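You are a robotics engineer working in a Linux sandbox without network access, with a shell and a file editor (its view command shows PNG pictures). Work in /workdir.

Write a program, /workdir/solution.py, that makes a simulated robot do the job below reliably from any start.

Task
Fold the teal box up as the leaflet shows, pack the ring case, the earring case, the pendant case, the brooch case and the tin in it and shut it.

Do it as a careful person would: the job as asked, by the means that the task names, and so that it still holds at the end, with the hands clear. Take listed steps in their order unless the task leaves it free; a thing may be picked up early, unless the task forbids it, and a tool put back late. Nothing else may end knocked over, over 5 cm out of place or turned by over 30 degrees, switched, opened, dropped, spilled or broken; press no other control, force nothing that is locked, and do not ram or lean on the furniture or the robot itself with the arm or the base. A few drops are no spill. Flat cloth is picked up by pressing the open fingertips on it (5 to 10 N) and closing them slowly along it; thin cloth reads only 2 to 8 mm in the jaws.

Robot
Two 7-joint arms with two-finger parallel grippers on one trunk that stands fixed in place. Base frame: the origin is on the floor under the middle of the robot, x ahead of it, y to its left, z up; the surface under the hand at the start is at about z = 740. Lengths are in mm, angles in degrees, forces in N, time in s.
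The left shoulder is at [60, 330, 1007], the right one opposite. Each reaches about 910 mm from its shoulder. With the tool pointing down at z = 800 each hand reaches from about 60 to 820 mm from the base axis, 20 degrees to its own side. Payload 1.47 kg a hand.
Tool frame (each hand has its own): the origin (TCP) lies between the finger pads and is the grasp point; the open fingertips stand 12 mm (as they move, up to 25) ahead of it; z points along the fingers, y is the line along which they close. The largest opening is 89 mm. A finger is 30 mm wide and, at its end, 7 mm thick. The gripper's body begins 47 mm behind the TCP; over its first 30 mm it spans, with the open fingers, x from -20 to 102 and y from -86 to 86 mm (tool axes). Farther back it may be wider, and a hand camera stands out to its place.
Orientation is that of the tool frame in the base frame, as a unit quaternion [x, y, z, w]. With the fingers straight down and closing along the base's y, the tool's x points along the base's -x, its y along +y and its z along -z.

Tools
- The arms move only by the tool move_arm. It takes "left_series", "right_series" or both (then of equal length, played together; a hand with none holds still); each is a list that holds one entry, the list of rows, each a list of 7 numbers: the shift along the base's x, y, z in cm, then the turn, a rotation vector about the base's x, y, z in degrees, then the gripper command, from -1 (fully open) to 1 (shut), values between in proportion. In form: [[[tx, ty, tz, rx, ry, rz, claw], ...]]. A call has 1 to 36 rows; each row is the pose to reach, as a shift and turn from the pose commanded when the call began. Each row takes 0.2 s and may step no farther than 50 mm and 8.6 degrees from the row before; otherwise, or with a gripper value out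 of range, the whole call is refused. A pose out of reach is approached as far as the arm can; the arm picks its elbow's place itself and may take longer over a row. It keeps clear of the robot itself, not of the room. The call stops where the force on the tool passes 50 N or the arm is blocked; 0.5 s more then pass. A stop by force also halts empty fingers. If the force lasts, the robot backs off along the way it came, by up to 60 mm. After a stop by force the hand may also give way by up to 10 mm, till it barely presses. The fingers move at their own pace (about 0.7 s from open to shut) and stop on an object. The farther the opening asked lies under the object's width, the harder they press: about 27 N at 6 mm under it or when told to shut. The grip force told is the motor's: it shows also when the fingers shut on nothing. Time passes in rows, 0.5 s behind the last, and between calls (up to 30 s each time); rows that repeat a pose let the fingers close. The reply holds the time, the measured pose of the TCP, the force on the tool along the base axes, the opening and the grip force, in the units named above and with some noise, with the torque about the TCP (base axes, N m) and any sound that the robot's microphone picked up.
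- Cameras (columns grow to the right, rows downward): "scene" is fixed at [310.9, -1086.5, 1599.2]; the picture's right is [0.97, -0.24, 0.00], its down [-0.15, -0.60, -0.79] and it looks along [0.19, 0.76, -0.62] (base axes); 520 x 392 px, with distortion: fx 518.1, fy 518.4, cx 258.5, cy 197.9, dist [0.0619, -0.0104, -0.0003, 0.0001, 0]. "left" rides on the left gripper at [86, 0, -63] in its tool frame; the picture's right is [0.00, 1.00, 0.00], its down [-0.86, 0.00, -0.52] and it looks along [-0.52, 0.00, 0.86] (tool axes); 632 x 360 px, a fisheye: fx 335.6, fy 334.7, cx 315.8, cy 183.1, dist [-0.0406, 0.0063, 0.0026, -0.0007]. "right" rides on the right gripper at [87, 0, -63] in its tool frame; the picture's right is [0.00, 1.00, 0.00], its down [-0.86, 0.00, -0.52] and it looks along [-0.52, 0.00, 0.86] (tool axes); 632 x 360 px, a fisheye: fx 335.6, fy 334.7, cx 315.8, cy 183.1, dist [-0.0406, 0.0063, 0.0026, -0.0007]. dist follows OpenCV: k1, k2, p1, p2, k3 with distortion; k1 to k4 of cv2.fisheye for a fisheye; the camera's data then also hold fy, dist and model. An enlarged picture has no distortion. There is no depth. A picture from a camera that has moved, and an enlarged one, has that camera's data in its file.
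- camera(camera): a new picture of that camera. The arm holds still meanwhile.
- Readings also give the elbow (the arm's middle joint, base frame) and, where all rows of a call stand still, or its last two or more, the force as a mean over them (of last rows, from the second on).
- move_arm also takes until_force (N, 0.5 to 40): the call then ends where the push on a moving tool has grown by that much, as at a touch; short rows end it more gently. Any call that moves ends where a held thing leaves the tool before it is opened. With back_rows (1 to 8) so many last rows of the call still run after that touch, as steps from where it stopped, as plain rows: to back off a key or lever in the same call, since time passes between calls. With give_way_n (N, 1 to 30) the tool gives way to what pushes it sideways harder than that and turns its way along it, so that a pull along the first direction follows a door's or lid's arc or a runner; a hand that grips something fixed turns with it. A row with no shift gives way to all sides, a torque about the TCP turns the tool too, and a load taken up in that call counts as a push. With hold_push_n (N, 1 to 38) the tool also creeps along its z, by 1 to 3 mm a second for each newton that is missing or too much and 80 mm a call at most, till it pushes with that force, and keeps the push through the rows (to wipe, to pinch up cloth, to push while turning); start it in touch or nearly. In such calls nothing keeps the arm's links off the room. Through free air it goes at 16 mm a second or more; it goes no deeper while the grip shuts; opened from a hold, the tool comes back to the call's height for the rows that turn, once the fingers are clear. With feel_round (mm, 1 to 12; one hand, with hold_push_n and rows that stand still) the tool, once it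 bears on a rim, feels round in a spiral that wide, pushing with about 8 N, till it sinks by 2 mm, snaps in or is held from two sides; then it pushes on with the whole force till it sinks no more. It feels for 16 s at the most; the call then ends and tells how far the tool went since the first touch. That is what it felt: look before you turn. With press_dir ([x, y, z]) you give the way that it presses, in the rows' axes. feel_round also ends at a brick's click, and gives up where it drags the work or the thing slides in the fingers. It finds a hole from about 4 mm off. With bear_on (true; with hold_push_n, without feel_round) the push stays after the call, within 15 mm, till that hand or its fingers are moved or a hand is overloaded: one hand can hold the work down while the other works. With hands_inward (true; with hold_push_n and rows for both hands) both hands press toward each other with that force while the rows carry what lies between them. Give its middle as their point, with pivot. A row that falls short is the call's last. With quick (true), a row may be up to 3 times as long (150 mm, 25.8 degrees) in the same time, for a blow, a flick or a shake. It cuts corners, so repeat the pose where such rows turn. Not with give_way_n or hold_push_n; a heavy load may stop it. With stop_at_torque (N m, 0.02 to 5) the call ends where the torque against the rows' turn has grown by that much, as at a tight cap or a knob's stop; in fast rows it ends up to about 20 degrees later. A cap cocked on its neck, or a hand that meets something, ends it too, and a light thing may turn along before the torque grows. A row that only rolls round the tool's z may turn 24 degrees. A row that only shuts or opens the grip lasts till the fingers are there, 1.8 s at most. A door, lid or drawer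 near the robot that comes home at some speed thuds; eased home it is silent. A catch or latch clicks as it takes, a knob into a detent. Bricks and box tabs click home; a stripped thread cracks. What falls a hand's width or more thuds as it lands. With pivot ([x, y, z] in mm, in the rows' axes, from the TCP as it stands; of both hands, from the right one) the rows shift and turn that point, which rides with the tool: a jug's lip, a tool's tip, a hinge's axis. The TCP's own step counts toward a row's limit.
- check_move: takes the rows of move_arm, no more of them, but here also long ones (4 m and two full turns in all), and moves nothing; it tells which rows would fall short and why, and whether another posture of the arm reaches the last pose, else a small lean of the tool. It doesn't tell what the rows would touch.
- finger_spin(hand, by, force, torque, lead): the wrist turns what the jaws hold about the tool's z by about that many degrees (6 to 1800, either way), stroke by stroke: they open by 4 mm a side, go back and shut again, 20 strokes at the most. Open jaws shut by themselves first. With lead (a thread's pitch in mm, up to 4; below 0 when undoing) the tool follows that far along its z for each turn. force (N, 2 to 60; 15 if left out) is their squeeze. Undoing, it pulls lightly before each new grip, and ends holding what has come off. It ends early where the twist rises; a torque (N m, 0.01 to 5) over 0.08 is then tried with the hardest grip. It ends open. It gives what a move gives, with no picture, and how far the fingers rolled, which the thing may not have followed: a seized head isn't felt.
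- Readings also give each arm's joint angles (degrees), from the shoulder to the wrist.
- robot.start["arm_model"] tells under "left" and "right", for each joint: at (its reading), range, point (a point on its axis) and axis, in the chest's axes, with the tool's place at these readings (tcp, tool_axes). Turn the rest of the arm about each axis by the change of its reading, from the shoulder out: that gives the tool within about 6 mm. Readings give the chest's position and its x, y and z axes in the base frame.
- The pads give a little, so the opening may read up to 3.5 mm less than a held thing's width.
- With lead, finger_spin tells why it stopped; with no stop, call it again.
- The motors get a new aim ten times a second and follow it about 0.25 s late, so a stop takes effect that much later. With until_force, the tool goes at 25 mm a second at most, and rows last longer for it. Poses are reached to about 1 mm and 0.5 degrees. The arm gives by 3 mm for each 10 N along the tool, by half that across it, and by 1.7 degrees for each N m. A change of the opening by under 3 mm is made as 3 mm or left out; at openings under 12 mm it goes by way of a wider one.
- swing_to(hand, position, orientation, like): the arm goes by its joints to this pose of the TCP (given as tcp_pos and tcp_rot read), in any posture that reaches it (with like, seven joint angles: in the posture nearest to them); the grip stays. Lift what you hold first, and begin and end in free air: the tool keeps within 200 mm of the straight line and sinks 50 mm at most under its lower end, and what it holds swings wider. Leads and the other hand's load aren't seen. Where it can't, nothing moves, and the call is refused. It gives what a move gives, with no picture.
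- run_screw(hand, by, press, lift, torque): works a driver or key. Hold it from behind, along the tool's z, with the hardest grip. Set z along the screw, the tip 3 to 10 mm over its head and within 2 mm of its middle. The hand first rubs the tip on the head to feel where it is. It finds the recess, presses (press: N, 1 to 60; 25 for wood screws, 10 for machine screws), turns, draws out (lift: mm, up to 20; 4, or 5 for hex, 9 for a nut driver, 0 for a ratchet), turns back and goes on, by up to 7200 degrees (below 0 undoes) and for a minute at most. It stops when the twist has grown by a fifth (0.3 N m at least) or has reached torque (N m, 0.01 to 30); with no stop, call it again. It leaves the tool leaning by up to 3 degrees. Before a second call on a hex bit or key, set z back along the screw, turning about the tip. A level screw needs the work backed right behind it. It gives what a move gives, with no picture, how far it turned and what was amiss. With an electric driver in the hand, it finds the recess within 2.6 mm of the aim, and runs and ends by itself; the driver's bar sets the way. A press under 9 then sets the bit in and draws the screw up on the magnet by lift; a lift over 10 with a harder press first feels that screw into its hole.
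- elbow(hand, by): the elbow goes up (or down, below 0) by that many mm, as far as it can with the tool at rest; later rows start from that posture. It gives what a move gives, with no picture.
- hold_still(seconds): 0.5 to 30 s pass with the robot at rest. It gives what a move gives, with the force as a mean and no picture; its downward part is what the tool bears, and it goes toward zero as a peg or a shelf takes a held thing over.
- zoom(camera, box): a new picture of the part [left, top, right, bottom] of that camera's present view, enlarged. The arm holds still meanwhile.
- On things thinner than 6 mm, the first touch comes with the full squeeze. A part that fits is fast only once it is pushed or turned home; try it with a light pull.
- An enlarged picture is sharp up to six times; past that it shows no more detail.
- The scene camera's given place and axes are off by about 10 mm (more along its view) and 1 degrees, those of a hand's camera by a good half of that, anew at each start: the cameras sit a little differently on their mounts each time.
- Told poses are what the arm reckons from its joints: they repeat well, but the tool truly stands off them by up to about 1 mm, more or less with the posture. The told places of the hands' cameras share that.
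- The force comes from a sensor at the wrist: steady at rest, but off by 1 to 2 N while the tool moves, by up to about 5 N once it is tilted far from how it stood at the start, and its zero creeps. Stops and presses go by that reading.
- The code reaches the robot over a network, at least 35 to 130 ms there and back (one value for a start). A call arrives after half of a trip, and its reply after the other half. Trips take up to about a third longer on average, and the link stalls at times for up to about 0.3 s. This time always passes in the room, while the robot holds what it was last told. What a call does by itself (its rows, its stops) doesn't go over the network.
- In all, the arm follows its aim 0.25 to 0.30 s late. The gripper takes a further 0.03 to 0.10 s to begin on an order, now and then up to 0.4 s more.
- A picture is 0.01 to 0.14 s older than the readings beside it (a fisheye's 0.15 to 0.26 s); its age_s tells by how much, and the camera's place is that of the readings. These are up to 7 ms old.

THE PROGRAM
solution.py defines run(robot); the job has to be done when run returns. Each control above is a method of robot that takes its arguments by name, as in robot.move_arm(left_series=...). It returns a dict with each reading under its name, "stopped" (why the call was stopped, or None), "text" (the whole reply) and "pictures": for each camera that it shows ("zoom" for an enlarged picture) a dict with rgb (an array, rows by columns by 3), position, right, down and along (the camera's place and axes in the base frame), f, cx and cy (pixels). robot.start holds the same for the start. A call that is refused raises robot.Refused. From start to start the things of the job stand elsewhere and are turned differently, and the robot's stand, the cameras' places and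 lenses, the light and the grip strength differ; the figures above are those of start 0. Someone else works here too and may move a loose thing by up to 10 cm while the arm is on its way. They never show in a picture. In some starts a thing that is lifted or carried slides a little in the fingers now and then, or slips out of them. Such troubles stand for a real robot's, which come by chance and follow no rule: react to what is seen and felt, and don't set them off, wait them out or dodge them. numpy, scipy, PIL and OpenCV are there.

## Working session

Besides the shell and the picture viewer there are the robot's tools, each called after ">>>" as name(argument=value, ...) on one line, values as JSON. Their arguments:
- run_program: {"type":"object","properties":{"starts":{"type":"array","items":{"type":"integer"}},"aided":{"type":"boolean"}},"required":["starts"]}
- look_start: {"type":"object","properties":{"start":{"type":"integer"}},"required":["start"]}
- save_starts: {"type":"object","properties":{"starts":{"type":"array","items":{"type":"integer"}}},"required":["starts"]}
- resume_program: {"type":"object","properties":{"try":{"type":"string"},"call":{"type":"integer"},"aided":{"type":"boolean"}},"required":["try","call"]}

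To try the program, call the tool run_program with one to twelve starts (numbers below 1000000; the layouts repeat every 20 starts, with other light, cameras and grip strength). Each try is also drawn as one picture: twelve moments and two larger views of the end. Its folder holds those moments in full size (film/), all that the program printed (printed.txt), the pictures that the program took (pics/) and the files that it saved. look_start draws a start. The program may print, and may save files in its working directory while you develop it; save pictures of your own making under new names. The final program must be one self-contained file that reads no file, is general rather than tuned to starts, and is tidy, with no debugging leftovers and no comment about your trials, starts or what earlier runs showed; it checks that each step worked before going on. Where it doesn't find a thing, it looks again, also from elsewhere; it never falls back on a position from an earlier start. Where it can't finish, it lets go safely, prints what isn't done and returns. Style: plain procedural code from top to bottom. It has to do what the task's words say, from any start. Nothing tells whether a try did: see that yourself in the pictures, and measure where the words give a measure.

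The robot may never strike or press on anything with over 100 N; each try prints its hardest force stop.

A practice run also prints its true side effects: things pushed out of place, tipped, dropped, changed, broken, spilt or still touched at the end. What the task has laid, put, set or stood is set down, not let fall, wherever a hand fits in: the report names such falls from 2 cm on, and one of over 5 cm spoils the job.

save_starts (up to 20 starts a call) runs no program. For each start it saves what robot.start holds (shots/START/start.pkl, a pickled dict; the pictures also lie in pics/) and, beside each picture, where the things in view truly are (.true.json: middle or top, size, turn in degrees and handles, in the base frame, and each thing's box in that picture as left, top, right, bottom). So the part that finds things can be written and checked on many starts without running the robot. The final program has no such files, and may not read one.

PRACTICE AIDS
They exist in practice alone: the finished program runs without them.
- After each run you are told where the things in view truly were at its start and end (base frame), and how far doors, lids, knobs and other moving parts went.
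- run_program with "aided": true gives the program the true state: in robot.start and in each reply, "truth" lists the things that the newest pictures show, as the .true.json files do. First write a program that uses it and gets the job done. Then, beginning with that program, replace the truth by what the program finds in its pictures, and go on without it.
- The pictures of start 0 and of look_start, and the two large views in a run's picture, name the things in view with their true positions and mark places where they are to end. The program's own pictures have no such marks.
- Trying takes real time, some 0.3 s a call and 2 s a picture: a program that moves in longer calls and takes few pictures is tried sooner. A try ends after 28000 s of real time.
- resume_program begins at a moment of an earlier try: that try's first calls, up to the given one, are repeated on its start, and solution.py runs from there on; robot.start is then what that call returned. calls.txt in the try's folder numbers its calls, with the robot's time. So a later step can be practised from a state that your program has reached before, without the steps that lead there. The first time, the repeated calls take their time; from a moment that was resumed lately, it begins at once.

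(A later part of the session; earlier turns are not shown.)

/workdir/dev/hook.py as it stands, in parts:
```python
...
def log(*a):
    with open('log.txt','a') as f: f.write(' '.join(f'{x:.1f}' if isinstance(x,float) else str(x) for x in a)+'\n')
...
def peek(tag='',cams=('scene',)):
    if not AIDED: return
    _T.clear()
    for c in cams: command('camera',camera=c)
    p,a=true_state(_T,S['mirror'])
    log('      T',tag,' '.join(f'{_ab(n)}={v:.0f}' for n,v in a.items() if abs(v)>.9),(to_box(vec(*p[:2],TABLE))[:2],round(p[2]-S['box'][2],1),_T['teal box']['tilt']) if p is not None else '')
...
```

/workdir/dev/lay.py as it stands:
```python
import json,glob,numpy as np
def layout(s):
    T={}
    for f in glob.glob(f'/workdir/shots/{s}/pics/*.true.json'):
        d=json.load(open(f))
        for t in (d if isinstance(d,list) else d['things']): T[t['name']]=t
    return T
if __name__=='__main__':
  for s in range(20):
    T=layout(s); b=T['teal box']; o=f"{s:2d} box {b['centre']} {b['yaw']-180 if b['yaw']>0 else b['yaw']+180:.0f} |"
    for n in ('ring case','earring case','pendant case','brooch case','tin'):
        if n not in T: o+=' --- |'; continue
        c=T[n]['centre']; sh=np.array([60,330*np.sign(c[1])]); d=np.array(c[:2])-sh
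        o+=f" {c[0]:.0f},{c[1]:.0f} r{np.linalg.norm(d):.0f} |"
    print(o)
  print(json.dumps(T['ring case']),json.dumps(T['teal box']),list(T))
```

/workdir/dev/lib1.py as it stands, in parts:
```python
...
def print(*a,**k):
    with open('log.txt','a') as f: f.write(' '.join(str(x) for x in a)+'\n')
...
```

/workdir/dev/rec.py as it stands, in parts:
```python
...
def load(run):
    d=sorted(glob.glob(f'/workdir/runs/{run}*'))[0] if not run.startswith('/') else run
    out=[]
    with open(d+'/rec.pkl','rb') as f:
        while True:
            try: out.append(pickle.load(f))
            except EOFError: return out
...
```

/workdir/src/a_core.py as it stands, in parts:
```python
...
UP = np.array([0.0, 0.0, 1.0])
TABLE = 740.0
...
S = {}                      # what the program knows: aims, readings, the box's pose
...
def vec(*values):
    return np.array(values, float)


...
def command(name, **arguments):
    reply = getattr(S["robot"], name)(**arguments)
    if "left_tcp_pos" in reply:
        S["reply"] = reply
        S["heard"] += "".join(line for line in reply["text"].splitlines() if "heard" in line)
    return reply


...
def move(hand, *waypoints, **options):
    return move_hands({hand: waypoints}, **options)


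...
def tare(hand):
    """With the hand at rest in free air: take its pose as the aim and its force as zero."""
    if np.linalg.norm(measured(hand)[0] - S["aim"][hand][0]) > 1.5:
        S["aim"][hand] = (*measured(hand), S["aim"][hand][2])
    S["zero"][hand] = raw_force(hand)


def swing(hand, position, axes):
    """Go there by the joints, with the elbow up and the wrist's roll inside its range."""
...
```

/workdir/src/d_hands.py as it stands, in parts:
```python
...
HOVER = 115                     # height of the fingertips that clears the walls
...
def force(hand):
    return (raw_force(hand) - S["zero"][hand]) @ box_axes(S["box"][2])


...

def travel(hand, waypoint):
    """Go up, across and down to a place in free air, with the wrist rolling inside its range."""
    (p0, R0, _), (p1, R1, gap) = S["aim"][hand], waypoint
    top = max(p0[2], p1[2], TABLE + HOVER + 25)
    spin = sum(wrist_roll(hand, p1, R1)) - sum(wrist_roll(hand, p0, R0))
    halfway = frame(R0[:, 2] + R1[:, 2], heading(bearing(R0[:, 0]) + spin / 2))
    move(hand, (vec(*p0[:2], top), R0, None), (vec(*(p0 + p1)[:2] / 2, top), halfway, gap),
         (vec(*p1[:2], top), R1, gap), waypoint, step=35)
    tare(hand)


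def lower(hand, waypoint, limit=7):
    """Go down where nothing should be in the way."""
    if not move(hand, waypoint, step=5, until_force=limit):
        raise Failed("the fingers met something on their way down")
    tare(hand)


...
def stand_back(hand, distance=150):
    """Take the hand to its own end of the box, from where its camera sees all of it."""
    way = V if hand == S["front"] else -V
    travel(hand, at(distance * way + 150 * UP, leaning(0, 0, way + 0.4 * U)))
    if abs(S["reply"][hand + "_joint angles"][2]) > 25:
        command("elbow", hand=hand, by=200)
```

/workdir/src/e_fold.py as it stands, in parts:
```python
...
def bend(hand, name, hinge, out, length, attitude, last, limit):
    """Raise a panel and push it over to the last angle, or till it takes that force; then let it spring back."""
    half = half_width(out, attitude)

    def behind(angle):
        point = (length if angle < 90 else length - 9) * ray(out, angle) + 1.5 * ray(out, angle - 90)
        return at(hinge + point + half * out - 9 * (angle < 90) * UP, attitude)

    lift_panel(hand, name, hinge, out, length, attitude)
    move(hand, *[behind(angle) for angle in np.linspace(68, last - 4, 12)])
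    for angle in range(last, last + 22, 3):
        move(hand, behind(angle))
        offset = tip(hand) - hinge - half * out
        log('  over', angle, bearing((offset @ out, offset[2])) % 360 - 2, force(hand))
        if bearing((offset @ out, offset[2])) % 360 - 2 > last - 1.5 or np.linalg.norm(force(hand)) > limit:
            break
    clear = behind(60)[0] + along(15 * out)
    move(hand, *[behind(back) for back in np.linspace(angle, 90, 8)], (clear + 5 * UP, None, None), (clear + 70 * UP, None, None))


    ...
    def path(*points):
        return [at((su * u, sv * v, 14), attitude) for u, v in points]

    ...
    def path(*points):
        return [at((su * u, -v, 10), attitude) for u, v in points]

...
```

View /workdir/runs/051_start1/film.png

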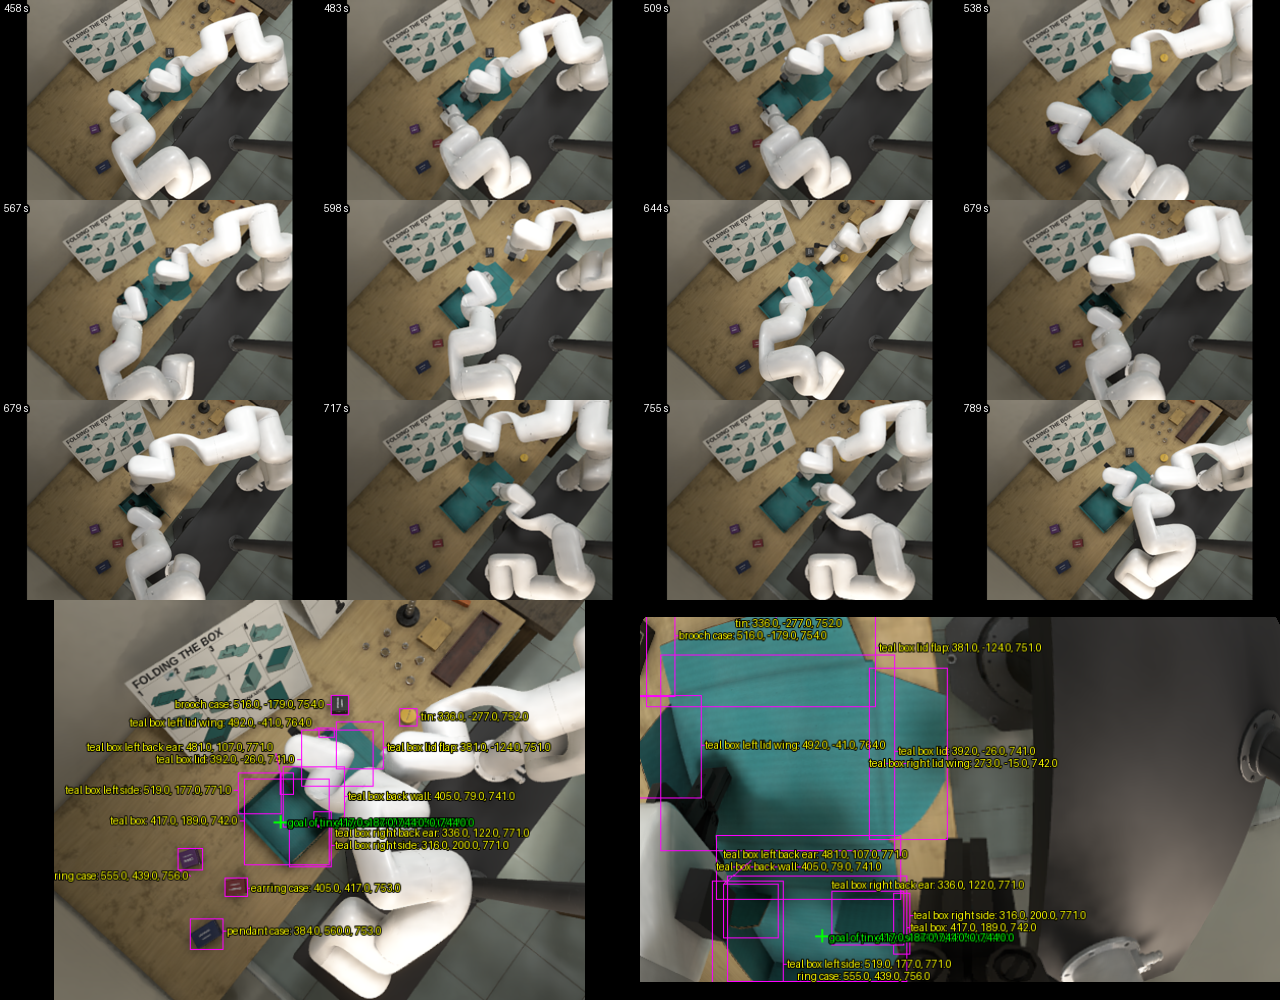

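```bash
cd /workdir && cat dev/rec.py dev/reach.py | head -80; python3 - <<'P'
import sys; sys.path.insert(0,'dev')
import pickle,numpy as np
R=[]
with open('runs/051_start1/rec.pkl','rb') as f:
    while True:
        try: R.append(pickle.load(f))
        except EOFError: break
for r in R:
    q=r['reply']
    if r['name']!='camera' and (r['n'] in (356,357,358,359,362,368,372,390,391,392,395,415,416,417,418,421,431,432,462,463,464,467,477)):
        print(r['n'],r['name'],np.round(q['left_tcp_pos']),np.round(q['left_joint angles']),np.round(q['left_elbow']),'|',np.round(q['right_tcp_pos']),np.round(q['right_elbow']))
print([r for r in R if r['name']=='elbow'][0]['reply']['text'][:600])
P
```

```text
import pickle,glob
def load(run):
    d=sorted(glob.glob(f'/workdir/runs/{run}*'))[0] if not run.startswith('/') else run
    out=[]
    with open(d+'/rec.pkl','rb') as f:
        while True:
            try: out.append(pickle.load(f))
            except EOFError: return out
def pics(run):
    o=[]
    for r in load(run):
        if 'left_tcp_pos' in r['reply']: last=r['reply']
        if r['name'] in('camera','zoom'):
            k='zoom' if r['name']=='zoom' else r['kw']['camera']
            o.append(dict(r['reply']['pictures'][k],cam=r['kw']['camera'],truth={t['name']:t for t in r['reply'].get('truth') or []},reply=last,n=r['n'],state=r['state']))
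    return o
import sys; sys.path.insert(0,'/workdir/dev')
from lay import *
K=[('Fside','F',(171,35),(.1,0)),('Bside','B',(-171,-35),(-.05,0)),('Bear','B',(146,-140),(.09,.3)),('Bear2','B',(72,-52),(.09,.3)),('Fear','F',(146,140),(0,-.3)),('Fear2','F',(72,52),(0,-.3)),
('Bhold','B',(0,-40),(0,.3)),('roll','F',(45,40),(0,0)),('Bpress','B',(-75,77),(0,.3)),('Flid','F',(0,-200),(0,-.3)),('Flid2','F',(55,-215),(0,-.3)),('Bwing','B',(160,-232),(.07,0)),('Bshut','B',(0,-40),(0,0)),('pL','L',(0,0),(0,0)),('pR','R',(50,0),(0,0))]
print('   ',*[f'{k[0]:>6}' for k in K])
for s in range(20):
    T=layout(s); b=T['teal box']; a=np.radians(b['yaw']-180); O=np.array(b['centre'][:2]); U=np.array([np.cos(a),np.sin(a)]); V=np.array([-U[1],U[0]])
    sg=1
    if U[0]<0: U=-U; sg=-1
    o=[]
    for n,h,p,z in K:
        sy={'F':sg,'B':-sg,'L':1,'R':-1}[h]*330
        zz=np.r_[z[0]*U+z[1]*V,-1]; zz/=np.linalg.norm(zz)
        o.append(np.linalg.norm(np.r_[O+p[0]*U+p[1]*V,745]-272*zz-[60,sy,1007]))
    print(f'{s:3d}',*[f'{x:5.0f}'+('*' if x>690 else ' ') for x in o])
356 move_arm [442. 340. 915.] [-56. -21.  51. 139.  20.  56.  43.] [  52.  245. 1292.] | [396.  47. 914.] [ 131. -257. 1287.]
357 elbow [442. 340. 915.] [-46. -18.  43. 139.  15.  55.  47.] [  49.  266. 1298.] | [396.  47. 914.] [ 131. -257. 1287.]
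358 move_arm [442. 339. 915.] [-46. -18.  43. 139.  15.  55.  47.] [  49.  266. 1298.] | [ 373. -175.  914.] [  20. -359. 1301.]
359 move_arm [397.  -1. 878.] [-15.   4.  55. 133.  18.  37.  19.] [ 119.  301. 1297.] | [ 373. -175.  914.] [  20. -359. 1301.]
362 move_arm [397.  -0. 844.] [-16.  11.  56. 135.  10.  30.  24.] [ 155.  311. 1289.] | [ 373. -175.  914.] [  20. -359. 1301.]
368 move_arm [398.  -2. 766.] [ -2.  24.  41. 137.  -4.  16.  31.] [ 217.  302. 1258.] | [ 372. -175.  914.] [  20. -359. 1301.]
372 move_arm [398.  -2. 766.] [ -2.  24.  41. 137.  -4.  16.  31.] [ 218.  302. 1258.] | [ 406. -164.  880.] [  75. -330. 1304.]
391 move_arm [398.  -3. 879.] [-17.   4.  58. 133.  18.  36.  19.] [ 120.  302. 1297.] | [ 408. -140.  775.] [ 156. -281. 1284.]
392 move_arm [383. 199. 880.] [-24. -23.  42. 149.  31.  51. -12.] [   5.  267. 1293.] | [ 408. -140.  775.] [ 156. -281. 1284.]
395 move_arm [382. 196. 845.] [-25. -16.  44. 152.  30.  42. -11.] [  33.  277. 1299.] | [ 409. -140.  775.] [ 156. -281. 1284.]
416 move_arm [383. 196. 766.] [-27.   3.  47. 156.  18.  20.  -3.] [ 124.  319. 1298.] | [ 408. -141.  776.] [ 154. -283. 1285.]
417 move_arm [384. 196. 880.] [-26. -23.  43. 150.  32.  51. -13.] [   2.  262. 1291.] | [ 408. -140.  776.] [ 155. -282. 1285.]
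418 move_arm [333. -18. 878.] [-31. -52.  84. 138.  56.  50. 100.] [-108.  167. 1191.] | [ 408. -140.  776.] [ 155. -282. 1285.]
421 move_arm [331. -18. 844.] [-34. -52.  90. 139.  60.  46. 100.] [-102.  157. 1187.] | [ 408. -140.  776.] [ 155. -282. 1285.]
431 move_arm [332. -18. 766.] [-44. -53. 108. 138.  74.  35.  93.] [ -82.  125. 1169.] | [ 405. -165.  806.] [ 124. -313. 1297.]
432 move_arm [332. -18. 766.] [-44. -53. 108. 138.  74.  35.  93.] [ -82.  125. 1169.] | [ 404. -182.  879.] [  57. -332. 1305.]
462 move_arm [332. -18. 766.] [-44. -53. 108. 138.  74.  35.  93.] [ -82.  125. 1169.] | [ 373. -178.  914.] [  20. -361. 1300.]
463 move_arm [333. -18. 879.] [-30. -52.  84. 138.  55.  49. 101.] [-109.  170. 1193.] | [ 374. -178.  914.] [  20. -361. 1300.]
464 move_arm [448. -24. 879.] [-83. -24. 116. 119.  48.  52.  -1.] [  91.  184. 1265.] | [ 374. -178.  914.] [  20. -361. 1300.]
467 move_arm [448. -24. 844.] [-87. -28. 120. 119.  54.  50.  -6.] [  97.  165. 1252.] | [ 374. -178.  914.] [  20. -361. 1300.]
477 move_arm [447. -24. 766.] [-94. -37. 131. 120.  69.  44. -17.] [ 115.  130. 1221.] | [242. -34. 914.] [  14. -350. 1300.]
time: 588.8
left_tcp_pos: [442.0, 339.7, 914.9]
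left_tcp_rot: [0.862, 0.506, -0.001, 0.002]
left_contact_force: [-0.4, -0.1, -0.2]
left_moment: [0.01, -0.05, 0.01]
left_finger_gap: 0.0
left_grasp_force: 19.7
left_joint angles: [-46.4, -17.9, 43.0, 139.4, 15.1, 54.9, 47.2]
left_elbow: [49.1, 265.9, 1298.1]
left hand out of reach, approached as far as the arm can: row 1
right_tcp_pos: [396.1, 46.7, 914.0]
right_tcp_rot: [0.798, -0.603, -0.002, 0.0]
right_contact_force: [0.7, 0.7, 0.5]
right_moment: [-0.12, 0.09, 0.0]
right_finger_gap: 0.0
right_grasp_force: 20.4
right_joint angles: [43.0, 9.7, 5
```

```bash
cd /workdir && python3 - <<'P'
s=open('src/d_hands.py').read()
a=s.index("def travel("); b=s.index("def lower(")
s=s[:a]+'''def travel(hand, waypoint):
    """Go up, across and down to a place in free air."""
    (p0, R0, _), (p1, R1, gap) = S["aim"][hand], waypoint
    top = TABLE + HOVER + 55
    if p0[2] < top - 15:
        move(hand, (vec(*p0[:2], top), R0, None), step=35)
    swing(hand, vec(*p1[:2], max(p1[2], top)), R1)
    move(hand, waypoint, step=35)
    tare(hand)


'''+s[b:]
s=s.replace('''    if abs(S["reply"][hand + "_joint angles"][2]) > 25:
        command("elbow", hand=hand, by=200)
''','')
open('src/d_hands.py','w').write(s)
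s=open('src/e_fold.py').read()
s=s.replace('''    move(hand, *[behind(back) for back in np.linspace(angle, 90, 8)], (clear + 5 * UP, None, None), (clear + 70 * UP, None, None))
''','''    for back in np.linspace(angle, 90, 8):
        move(hand, behind(back)); log('  back', back, force(hand)); peek()
    move(hand, (clear + 5 * UP, None, None)); peek()
    move(hand, (clear + 70 * UP, None, None)); peek()
''')
open('src/e_fold.py','w').write(s)
P
grep -n " 712.5 " runs/051_start1/calls.txt; dev/B 051_start1 432 'fold_lid()'
```

```text
431:431 712.5 s move_arm
```

>>> resume_program(try="051_start1", call=431, aided=true)

```text
start 1: the program ran to its end; ended at 944 s after 188 calls; force stops 0; side effects: none; picture: runs/052_start1/film.png
truly, at the start (base frame, mm): teal box middle [453.0, 142.0, 741.0], turned 144.0 degrees; ring case middle [555.0, 439.0, 756.0], turned -121.0 degrees; teal box inside top [452.0, 141.0, 743.0], turned 144.0 degrees; earring case middle [405.0, 417.0, 753.0], turned -133.0 degrees; pendant case middle [384.0, 560.0, 753.0], turned 70.0 degrees; brooch case middle [514.0, -178.0, 754.0], turned 130.0 degrees; tin middle [336.0, -277.0, 752.0], turned 109.0 degrees; teal box left back ear middle [494.0, -22.0, 741.0], turned to 0.0 degrees (shut 90.0, open 0.0); teal box back wall middle [387.0, 53.0, 741.0], turned to -0.0 degrees (shut 90.0, open 0.0); teal box left side middle [558.0, 65.0, 741.0], turned to 0.0 degrees (shut 90.0, open 0.0); teal box left lid wing middle [419.0, -106.0, 741.0], turned to 0.0 degrees (shut 90.0, open 0.0); teal box lid middle [325.0, -32.0, 741.0], turned to -0.0 degrees (shut 90.0, open 0.0); teal box left front ear middle [621.0, 152.0, 741.0], turned to -0.0 degrees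 (shut 90.0, open 0.0); teal box right back ear middle [284.0, 132.0, 741.0], turned to 0.0 degrees (shut 90.0, open 0.0); teal box lid flap middle [265.0, -114.0, 741.0], turned to 0.0 degrees (shut 90.0, open 0.0); leaflet middle [767.0, 0.0, 873.0], turned -105.0 degrees
truly, at the end (base frame, mm): teal box middle [417.0, 189.0, 741.0], turned 173.0 degrees; ring case middle [555.0, 439.0, 756.0], turned -121.0 degrees; teal box inside top [417.0, 187.0, 743.0], turned 173.0 degrees; earring case middle [405.0, 417.0, 753.0], turned -133.0 degrees; pendant case middle [384.0, 560.0, 753.0], turned 70.0 degrees; brooch case middle [516.0, -179.0, 754.0], turned 131.0 degrees; tin middle [336.0, -277.0, 752.0], turned 109.0 degrees; teal box wall top middle [426.0, 267.0, 800.0], turned to 89.0 degrees (shut 90.0, open 0.0); teal box front wall middle [427.0, 270.0, 771.0], turned to 89.5 degrees (shut 90.0, open 0.0); teal box inner wall middle [426.0, 263.0, 771.0], turned to 90.3 degrees (shut 90.0, open 0.0); teal box left front ear middle [498.0, 258.0, 771.0], turned to 89.6 degrees (shut 90.0, open 0.0); teal box back wall middle [404.0, 79.0, 742.0], turned to 0.9 degrees (shut 90.0, open 0.0); teal box right back ear middle [336.0, 123.0, 771.0], turned to 95.9 degrees (shut 90.0, open 0.0); teal box left back ear middle [481.0, 107.0, 771.0], turned to 98.8 degrees (shut 90.0, open 0.0); teal box lid middle [392.0, -26.0, 743.0], turned to -0.5 degrees (shut 90.0, open 0.0); teal box left lid wing middle [491.0, -41.0, 765.0], turned to 81.4 degrees (shut 90.0, open 0.0)
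truly, parts that move: teal box left back ear turns from 90 (shut) to 0 (open) degrees: 0 at the start, 0 to 98.9 on the way, 98.8 at the end; teal box back wall turns from 90 (shut) to 0 (open) degrees: -0 at the start, -0 to 90.6 on the way, 0.9 at the end; teal box left side turns from 90 (shut) to 0 (open) degrees: 0 at the start, 0 to 89.2 on the way, 89.1 at the end; teal box left lid wing turns from 90 (shut) to 0 (open) degrees: 0 at the start, 0 to 172 on the way, 81.4 at the end; teal box lid turns from 90 (shut) to 0 (open) degrees: -0 at the start, -0.7 to 10.2 on the way, -0.5 at the end; teal box left front ear turns from 90 (shut) to 0 (open) degrees: -0 at the start, -0 to 89.6 on the way, 89.6 at the end; teal box right back ear turns from 90 (shut) to 0 (open) degrees: 0 at the start, 0 to 96 on the way, 95.9 at the end; teal box lid flap turns from 90 (shut) to 0 (open) degrees: 0 at the start, -8.7 to 130.9 on the way, 73.9 at the end
```

```bash
cd /workdir; dev/L 052_start1 150 | sed 's/(array.*//' | tail -120
```

```text
=== 052_start1
MARK fold_lid  call 432 t 712.5 [-44, -53, 108, 138, 74, 35, 93] [24, -11, -1, 144, 0, 46, 30]
MARK fold_wing right far call 432 t 712.5 [-44, -53, 108, 138, 74, 35, 93] [24, -11, -1, 144, 0, 46, 30]
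  carry 38 11.2 3.0 [ 140.2 -232.3   32.5]
  carry 60 9.8 3.5 [ 139.2 -231.6   35.5]
  over 171 165.9 [-1.3 -0.6  1.1]
  over 174 168.9 [-1.3 -0.9  2.1]
  over 177 169.3 [-3.  -1.2  5.5]
  over 180 169.6 [-4.6 -2.7  9.8]
  back 180.0 [-4.6 -2.8  9.9]
      T  f=22 fs=89 fbe=99 fww=172 ns=89 nbe=96 
  back 167.1 [-2.5 -0.5  0.5]
      T  f=22 fs=89 fbe=99 fww=165 ns=89 nbe=96 
  back 154.3 [-1.8 -0.7  0.3]
      T  f=22 fs=89 fbe=99 fww=152 ns=89 nbe=96 
  back 141.4 [-1.2 -0.6 -1. ]
      T  f=22 fs=89 fbe=99 fww=139 ns=89 nbe=96 
  back 128.6 [-1.7 -0.1 -0.9]
      T  f=22 fs=89 fbe=99 fww=127 ns=89 nbe=96 
  back 115.7 [-2.5 -0.8  0.5]
      T  f=22 fs=89 fbe=99 fww=114 ns=89 nbe=96 
  back 102.9 [-2.3 -0.5 -0.2]
      T  f=22 fs=89 fbe=99 fww=103 ns=89 nbe=96 
  back 90.0 [-2.5 -1.   1. ]
      T  f=22 fs=89 fbe=99 fww=93 ns=89 nbe=96 
      T  f=22 fbe=99 fww=81 ns=89 nbe=96 
      T  f=22 fbe=99 fww=81 ns=89 nbe=96 
  LOC 492 [415.4 188.4  -6.5] err [-1.8 -0.4  0.2] f=22/23 fs=89/87 fbe=99/99 fww=81/80 nbe=96/96
  LOC 503 [414.5 187.5  -6.4] err [-2.6 -1.4  0.3] f=22/25 fs=89/89 fbe=99/99 fww=81/80 ns=89/89 nbe=96/96
MARK fold_wing right near call 503 t 800.8 [31, 25, 9, 125, 29, 22, 7] [19, -20, 7, 146, 3, 54, 99]
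  carry 38 14.7 5.2 [-143.3 -233.    25.9]
  carry 60 27.0 10.9 [-137.5 -232.3   32.2]
  over 171 165.5 [ 0.6 -0.1  2.6]
  over 174 167.7 [ 0.2 -0.2  2.5]
  over 177 169.0 [-1.1 -1.2  5.8]
  over 180 169.4 [-2.8 -3.4 11.8]
  back 180.0 [-2.8 -3.4 11.8]
      T  iw=90 f=22 fs=89 fbe=99 fww=81 ns=89 nww=172 
  back 167.1 [ 0.1 -0.9  1.6]
      T  iw=90 f=22 fs=89 fbe=99 fww=81 ns=89 nww=165 
  back 154.3 [-0.8 -0.3  1.3]
      T  iw=90 f=22 fs=89 fbe=99 fww=81 ns=89 nww=152 
  back 141.4 [-1.1  0.2  0.6]
      T  iw=90 f=22 fs=89 fbe=99 fww=81 ns=89 nww=139 
  back 128.6 [-0.4 -0.2  0.6]
      T  iw=90 f=22 fs=89 fbe=99 fww=81 ns=89 nww=127 
  back 115.7 [-0.4 -0.   0.7]
      T  iw=90 f=22 fs=89 fbe=99 fww=81 ns=89 nww=115 
  back 102.9 [ 0.1 -0.7  1.8]
      T  iw=90 f=22 fs=89 fbe=99 fww=81 ns=89 nww=105 
  back 90.0 [ 0.1 -0.9  2.7]
      T  iw=90 f=22 fs=89 fbe=99 fww=81 ns=89 nww=94 
      T  iw=90 f=22 fs=89 fbe=99 fww=81 ns=89 nww=81 
      T  iw=90 f=22 fs=89 fbe=99 fww=81 ns=89 nww=81 
  LOC 563 [416.7 188.5  -6.9] err [-0.2 -0.7  0. ] f=22/23 fs=89/90 fbe=99/98 fww=81/79 ns=89/85 nbe=96/96 nww=81/83
  LOC 574 [417.7 187.4  -6.9] err [ 0.6 -1.5 -0.2] f=22/24 fs=89/89 fbe=99/99 fww=81/80 ns=89/89 nbe=96/96 nww=81/82
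MARK fold_flap right call 574 t 887.9 [35, 15, 4, 139, 41, 21, -6] [19, -20, 7, 146, 3, 54, 98]
  carry 60 0.4 2.9 [  -0.3 -330.9   30.5]
  over 125 120.1 [-0.  -3.1  0.3]
  over 128 123.3 [ 0.  -2.6  0.8]
  over 131 125.8 [-0.  -2.7  0.8]
  back 131.0 [-0.  -2.7  0.8]
      T  f=131 fs=89 fbe=99 fww=81 ns=89 nbe=96 nww=81 
  back 125.1 [-0.4 -1.   1.6]
      T  f=126 fs=89 fbe=99 fww=81 ns=89 nbe=96 nww=81 
  back 119.3 [ 0.6 -1.1  1.1]
      T  f=119 fs=89 fbe=99 fww=81 ns=89 nbe=96 nww=81 
  back 113.4 [-0.6 -1.1  1. ]
      T  f=114 fs=89 fbe=99 fww=81 ns=89 nbe=96 nww=81 
  back 107.6 [ 0.5 -1.1  0.2]
      T  f=108 fs=89 fbe=99 fww=81 ns=89 nbe=96 nww=81 
  back 101.7 [-0.1 -0.9  0.2]
      T  f=102 fs=89 fbe=99 fww=81 ns=89 nbe=96 nww=81 
  back 95.9 [-0.  -0.7  0.3]
      T  f=96 fs=89 fbe=99 fww=81 ns=89 nbe=96 nww=81 
  back 90.0 [-0.  -0.6  0.1]
      T  f=90 fs=89 fbe=99 fww=81 ns=89 nbe=96 nww=81 
      T  f=74 fs=89 fbe=99 fww=81 ns=89 nbe=96 nww=81 
      T  f=74 fs=89 fbe=99 fww=81 ns=89 nbe=96 nww=81 
  LOC 620 [417.5 186.9  -6.6] err [ 0.2 -2.   0.1] fw=90/86 wt=89/89 iw=90/90 ffe=90/90 fbe=99/99 fww=81/80 nbe=96/96
MARK end call 620 t 944.1 [-8, -14, 6, 141, 2, 53, 59] [52, 9, -5, 115, 1, 56, 122]
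```

```bash
cd /workdir && grep -l "fold2" dev/e*.py; for r in 030 031 032 033 034 035 036 037 038; do echo "== $r"; grep -i "rest\|over" runs/${r}_start0/log.txt | cut -c1-200 | head -12; done
```

```text
== 030
== 031
    rest b=0 l=nan f=nan wl=nan wr=nan ears=99,78 wt=94 [ 1. -0.  1.] -177.0 0
    rest b=-0 l=nan f=nan wl=nan wr=nan ears=99,99 wt=94 [ 1. -0.  1.] -177.0 0
== 032
  over 172 [  63.5 -232.    10.8] [-0.3 -0.5  2.9]
  over 175 [  63.1 -232.     8.7] [ 0.2 -0.5  2.8]
  over 178 [  62.8 -231.9    7.6] [-2.1 -0.5  5.5]
  over 181 [  62.9 -231.8    7.4] [-2. -1.  8.]
    rest b=0 l=0 f=23 wl=94 wr=0 ears=99,99 wt=93 [0. 0. 2.] -177.0 0
  over 172 [ -62.7 -231.4   10.3] [ 0.2 -0.8  1.7]
  over 175 [ -62.4 -231.4    8.1] [-0.4 -0.9  2.7]
  over 178 [ -62.4 -231.5    7.9] [-2.  -1.2  5.7]
  over 181 [ -62.3 -231.5    7.7] [-4.2 -1.8 10.4]
    rest b=1 l=0 f=23 wl=94 wr=94 ears=99,99 wt=93 [0. 0. 3.] -177.0 1
  over 172 [   0.2 -267.3    9.9] [ 0.3 -1.5  2.1]
  over 175 [   0.4 -267.     9.2] [-1.  -1.7  5.2]
== 033
== 034
== 035
[over] t=748.2 r tcp=[  -0.9 -284.5   59.5] F=[ 0.1 -3.3  0.5] gap=0.0 
    rest b=1 l=0 f=64 wl=94 wr=94 ears=99,99 wt=nan [0. 0. 3.] -178.0 1
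== 036
== 037
== 038
```

```bash
cd /workdir && cat dev/e22.py dev/e23.py dev/e24.py dev/e25.py | cut -c1-220; grep -n "def A2" -A6 dev/lib*.py | cut -c1-220
```

```text
def run(robot):
    init(robot); setbox(); resync(); h=BH
    free(FH,150); swing(FH,B(0,30,200),Rf(-1,.1),0); swing(BH,B(0,-200,160),Rt(10),0)
    lean(FH,0,40,Rf(-1,.1),N=28); resync()
    ear_home(BH,1); ear_home(BH,-1)
    unlean(FH,110); to(BH,at((0,-300,130),Rt(0))); swing(BH,B(40,-340,160),Rw(-4),0)
    lean(FH,0,-200,Rf(-1),lat=(0,7)); resync(); A2()
    edge=lip(h,30); print('edge',edge); snap('a',B(0,-300,30),50)
    unlean(FH,110); lean(FH,-40,0,Rf(-1,.15),lat=(0,0),N=28)
    pull_up(h,edge)
    unlean(FH,110); A2('F up'); lean(FH,-55,-215,Rf(-1),lat=(-7,0)); A2('F on lid')
    p,R=meas(h); to(h,(p+D(*dirn(135))*4,R,claw_of(12),4),(p+D(*dirn(45))*40+D(*dirn(135))*4,R,None),(p+D(0,-40,110),Rw(0),1)); A2('released')
def run(robot):
    init(robot); setbox(); resync(); h=BH
    swing(BH,B(100,-280,160),Rt(0),0)
    fold(h,np.array([97,-232,1.5]),np.array([1.,0,0]),50,tool((.07,0,-1),(0,-1,0)),7)
    free(FH); to(BH,at((60,-300,130),Rt(0)),at((-130,-300,130),Rt(0)))
    swing(FH,B(55,-120,200),Rf(1),0)
    lean(FH,55,-215,Rf(1),lat=(7,0)); resync()
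    fold(h,np.array([-97,-232,1.5]),np.array([-1.,0,0]),50,tool((-.07,0,-1),(0,-1,0)),7)
    unlean(FH); to(BH,at((0,-360,130),Rt(0)))
    lean(FH,0,-160,Rf(1),lat=(0,3)); resync()
    fold(h,np.array([0,-292.7,1.5]),np.array([0,-1.,0]),50,Rt(-4),15,first=False)
    unlean(FH,110); lean(FH,40,5,Rf(1,.15),N=28); resync()
    corner_raise(h); unlean(FH,130); snap('a',B(0,-80,60),75)
    R=tool((0,-.5,-1),(1,0,0)); to(FH,at((0,110,130),R),at((0,110,45),R)); zero(FH); resync()
    to(FH,at((0,92,45),R),STILL); rep(FH,'brace')
    shut(h); snap('d',B(0,0,30),60); shot('right','r')
def run(robot):
    init(robot); setbox(); resync(); h=FH
    R=tool((0,-.6,-1),(1,0,0))
    to(h,at((50,90,130),R),at((50,66,80),R),STILL); zero(h); down(h,(50,66,66),R,f=4); rep(h)
    nudge(h,(0,0,-3)); rep(h)
    to(BH,(meas(BH)[0]+D(0,-100,100),None,None),STILL); A2('B off')
    for i in range(14):
        F=Fl(h); nudge(h,(.6*F[0],.6*F[1],-2.0)); rep(h,f'{i}'); A2()
        if Fl(h)[2]>38: break
    snap('c',B(0,0,30),60)
    nudge(h,(0,0,25)); A2('25 up'); nudge(h,(0,40,60)); A2('up'); snap('d',B(0,0,30),60)
def find(name):
    for c in ('scene','left','right'):
        shot(c); T=truth()
        if name in T: return T[name]
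    return {'earring case':dict(centre=[749,296,753],size=[55,42,26],yaw=25,tilt=0),'pendant case':dict(centre=[498,411,753],size=[70,46,26],yaw=91,tilt=0)}[name]
def run(robot):
    init(robot); setbox(); resync(); h=BH
    pack('earring case','left',42,0,30,True,1); resync()
    pack('pendant case','left',70,-42,-36,False,1); resync()
    to(FH,(meas(FH)[0]+[0,250,50],None,None))
    pack('brooch case','right',50,48,-36,False,-1); resync()
    pack('tin','right',47,58,28,True,1); resync()
    snap('a',B(0,-80,30),70); A2()
dev/lib4.py:2:def A2(tag=''):
dev/lib4.py-3-    T={}
dev/lib4.py-4-    for c in ('scene','right','left'): shot(c); T.update(truth())
dev/lib4.py-5-    g=lambda n:T.get('teal box '+n,{}).get('now',np.nan); b=T.get('teal box')
dev/lib4.py-6-    print(f"    {tag} b={g('back wall'):.0f} l={g('lid'):.0f} f={g('lid flap'):.0f} wl={g('left lid wing'):.0f} wr={g('right lid wing'):.0f} ears={g('left back ear'):.0f},{g('right back ear'):.0f} wt={g('wa
dev/lib4.py-7-def lidset(h):
dev/lib4.py-8-    R=Rt(-4); out=np.array([0,-1.,0])
```

```bash
cd /workdir && grep -n "^def fold(" -A16 runs/032_start0/solution.py | tail -19 | cut -c1-200; cut -c1-150 runs/032_start0/log.txt | head -40; for r in 042 043 044; do for d in runs/${r}_*; do echo $d; grep "over\|fs=" $d/log.txt | cut -c1-150 | head -14; done; done
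```

```text
315-    arc=lambda a:at((0,-139.6-175*cs(a)[0]-13,175*cs(a)[1]),R)
--
361:def fold(h,hinge,out,L,R,half,first=True,N=14):
362-    to(h,at(hinge+out*(L+half+5)+Z*100,R),at(hinge+out*(L+half+5)+Z*60,R))
363-    if first: seat(h,hinge,out,L+half-7,R,N); lift(h,out,L,0,38,N); letgo(h,out,22)
364-    seat(h,hinge,out,L+half-7,R,5); lift(h,out,L,16,60,5,2.5)
365-    r=L-9
366-    def P(a):
367-        c,s=cs(a); return hinge+out*((L if a<90 else r)*c+1.5*s+half)+Z*(L*s-9 if a<90 else r*s-1.5*c)
368-    to(h,*[at(P(a),R) for a in np.arange(68,166,7.5)],at(P(168),R),STILL)
369-    for a in np.arange(172,190,3):
370-        to(h,at(P(a),R),STILL); print(f'  over {a}',tip(h).round(1),Fl(h).round(1))
371-        if Fl(h)[2]>7: break
372-    A2()
373-    to(h,*[at(P(b),R) for b in np.arange(a-10,95,-9)],at(P(95)+Z*3+out*15,R),at(P(90)+out*30+Z*8,R),at(P(90)+out*30+Z*60,R),step=15); A2('rest')
374-def corner_raise(h):
375-    R=Rt(-4); out=np.array([0,-1.,0]); hinge=np.array([0,-81.5,1.5]); L=212.7
376-    to(h,at(hinge+out*(L+25)+Z*100,R)); seat(h,hinge,out,L+10,R,4); A2('seat')
377-    c=loc(S['cmd'][h][0]+25*R[:,2]); path=[]; dr=0
  box [524.0, 22.0, 742.0] -177.0 0
[seat] t=615.8 r tcp=[ 149.3 -231.8   26.4] F=[12.6  0.2 -0.1] gap=0.0 
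  lift a=38.7 r=48.5 N=9.1 T=3.5
[seat] t=627.9 r tcp=[ 157.1 -232.1   25.2] F=[5.5 0.3 1. ] gap=0.0 
  lift a=59.1 r=50.1 N=4.2 T=3.4
  over 172 [  63.5 -232.    10.8] [-0.3 -0.5  2.9]
  over 175 [  63.1 -232.     8.7] [ 0.2 -0.5  2.8]
  over 178 [  62.8 -231.9    7.6] [-2.1 -0.5  5.5]
  over 181 [  62.9 -231.8    7.4] [-2. -1.  8.]
     b=0 l=0 f=23 wl=172 wr=0 ears=99,99 wt=nan [0. 0. 2.] -177.0 0
    rest b=0 l=0 f=23 wl=94 wr=0 ears=99,99 wt=93 [0. 0. 2.] -177.0 0
   RESYNC left [ -1.1   9.3 -23.5] [-0.2, -0.3, 0.1]
   RESYNC left [11.4 -3.1 25.3] [5.6, 0.9, 23.6]
[lean] t=666.4 l tcp=[  54.3 -207.3   26.5] F=[ 4.5  2.6 27.6] gap=0.0 
  box [524.0, 31.0, 743.0] -177.0 1
[seat] t=683.2 r tcp=[-151.1 -231.3   24.4] F=[-14.    2.6   3.8] gap=0.0 
  lift a=38.8 r=49.5 N=12.6 T=3.9
[seat] t=696.5 r tcp=[-153.8 -231.3   24.4] F=[-3.8  0.5  3.1] gap=0.0 
  lift a=51.0 r=54.7 N=25.5 T=8.9
  over 172 [ -62.7 -231.4   10.3] [ 0.2 -0.8  1.7]
  over 175 [ -62.4 -231.4    8.1] [-0.4 -0.9  2.7]
  over 178 [ -62.4 -231.5    7.9] [-2.  -1.2  5.7]
  over 181 [ -62.3 -231.5    7.7] [-4.2 -1.8 10.4]
     b=1 l=0 f=23 wl=94 wr=172 ears=99,99 wt=nan [0. 0. 3.] -177.0 1
    rest b=1 l=0 f=23 wl=94 wr=94 ears=99,99 wt=93 [0. 0. 3.] -177.0 1
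[DOWN STOPPED] t=719.7 l tcp=[  -9.4 -150.1   27.7] F=[ 0.7 -0.   2.1] gap=0.0 stopped in row 3 (left hand): the force on the tool changed by as much
[lean] t=728.3 l tcp=[ -11.4 -149.1   26.4] F=[ 0.8  2.4 27.9] gap=0.0 
  box [517.0, 34.0, 743.0] -178.0 1
[seat] t=743.1 r tcp=[   0.2 -353.3   25.1] F=[-1.3 -4.8  2.6] gap=0.0 
  lift a=60.0 r=47.6 N=0.9 T=3.1
  over 172 [   0.2 -267.3    9.9] [ 0.3 -1.5  2.1]
  over 175 [   0.4 -267.     9.2] [-1.  -1.7  5.2]
  over 178 [   0.4 -267.1    9.1] [-2.5 -2.2  8.2]
     b=1 l=0 f=172 wl=94 wr=94 ears=99,99 wt=nan [0. 0. 3.] -178.0 1
    rest b=1 l=0 f=99 wl=94 wr=94 ears=99,99 wt=93 [0. 0. 3.] -178.0 1
[lean] t=772.7 l tcp=[38.5  8.9 26.9] F=[-3.2  1.5 26.8] gap=0.0 
  box [516.0, 35.0, 741.0] -178.0 0
[seat] t=788.9 r tcp=[   0.3 -307.3   25.2] F=[-0.4 -4.1  2.7] gap=0.0 
    seat b=2 l=-1 f=99 wl=94 wr=94 ears=99,99 wt=93 [0. 0. 1.] -178.0 0
  b=6 dr=0.0 N=3.6 Q=-0.0
runs/042_start0
runs/042_start1
runs/042_start12
runs/043_start1
  over 147 138.3 [ 3.5 -0.7  4.6]
  over 150 140.7 [ 2.6 -0.8  6.7]
  over 153 142.1 [ 3.2 -1.2  7.8]
  over 156 143.8 [ 2.3 -1.2  9.8]
  over 159 146.0 [ 2.  -1.1 11.1]
  LOC 118 [446.5 160.2 -25.4] err [-2.5 -0.5 -0. ] fs=84/81 fbe=-8/0
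  LOC 123 [448.2 160.  -25.1] err [-0.9  0.3  0.4] fs=84/81 ffe=-8/0 fbe=-8/-9
  LOC 133 [450.3 158.9 -25.4] err [ 1.4 -0.9 -0. ] fs=84/84 ffe=-8/-10
runs/044_start1
  over 147 137.9 [2.5 0.1 6. ]
  over 150 139.9 [2.8 0.4 7.1]
  over 153 141.5 [2.5 0.5 8. ]
  over 156 143.0 [ 0.7  0.8 11.5]
  over 159 145.0 [ 0.5  0.8 12.3]
  over 162 147.0 [-0.3  0.9 14.2]
  LOC 129 [442.9 153.3 -10.8] err [-1.8 -0.7  0. ] fs=75/72 fbe=-10/0
  LOC 134 [443.6 153.1 -10.5] err [-1.1 -1.   0.2] fs=75/71 ffe=-10/0 fbe=-10/-11
  LOC 144 [445.4 153.1 -10.7] err [ 0.7 -1.   0.1] fs=75/74 ffe=-10/-11
  over 147 139.4 [-5.1 -1.7  4.6]
  over 150 142.0 [-5.2 -2.9  5.9]
  over 153 143.8 [-5.9 -4.3  7.7]
  over 156 146.3 [-6.5 -4.4  9. ]
  LOC 176 [448.8 153.1  -9.5] err [ 2.  -0.3 -0.2] fs=75/75 ffe=-10/-10 ns=83/79 nfe=-8/0 nbe=-8/0
runs/044_start12
  over 147 138.2 [ 3.8 -0.1  4.4]
  over 150 140.1 [ 3.8 -0.5  5.2]
  over 153 141.9 [3.9 0.1 6.6]
  over 156 143.2 [ 3.2 -0.3  8.8]
  over 159 144.7 [ 2.1 -0.  10.3]
  over 162 146.2 [ 1.2  0.3 11.8]
  LOC 99 [520.1 -20.6  11.2] err [-0.9  0.2  0. ] fs=85/83 fbe=-10/0
  LOC 104 [520.3 -21.4  10.8] err [-0.9 -0.4 -0.4] fs=85/83 ffe=-10/0 fbe=-10/-11
  LOC 115 [522.1 -21.   11.1] err [ 1.1 -0.2 -0. ] fs=85/85 ffe=-10/-11 fbe=-10/-11
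  over 147 139.9 [-5.3 -0.4  4.6]
  over 150 142.2 [-5.6 -0.8  5.7]
  over 153 143.9 [-6.3 -0.4  7.1]
  over 156 146.7 [-7.5 -1.9  8.9]
  LOC 146 [525.  -19.9   9.9] err [ 1.8 -0.3  0.4] fs=85/85 ffe=-10/-10 ns=83/80 nfe=-9/0 nbe=-9/0
```

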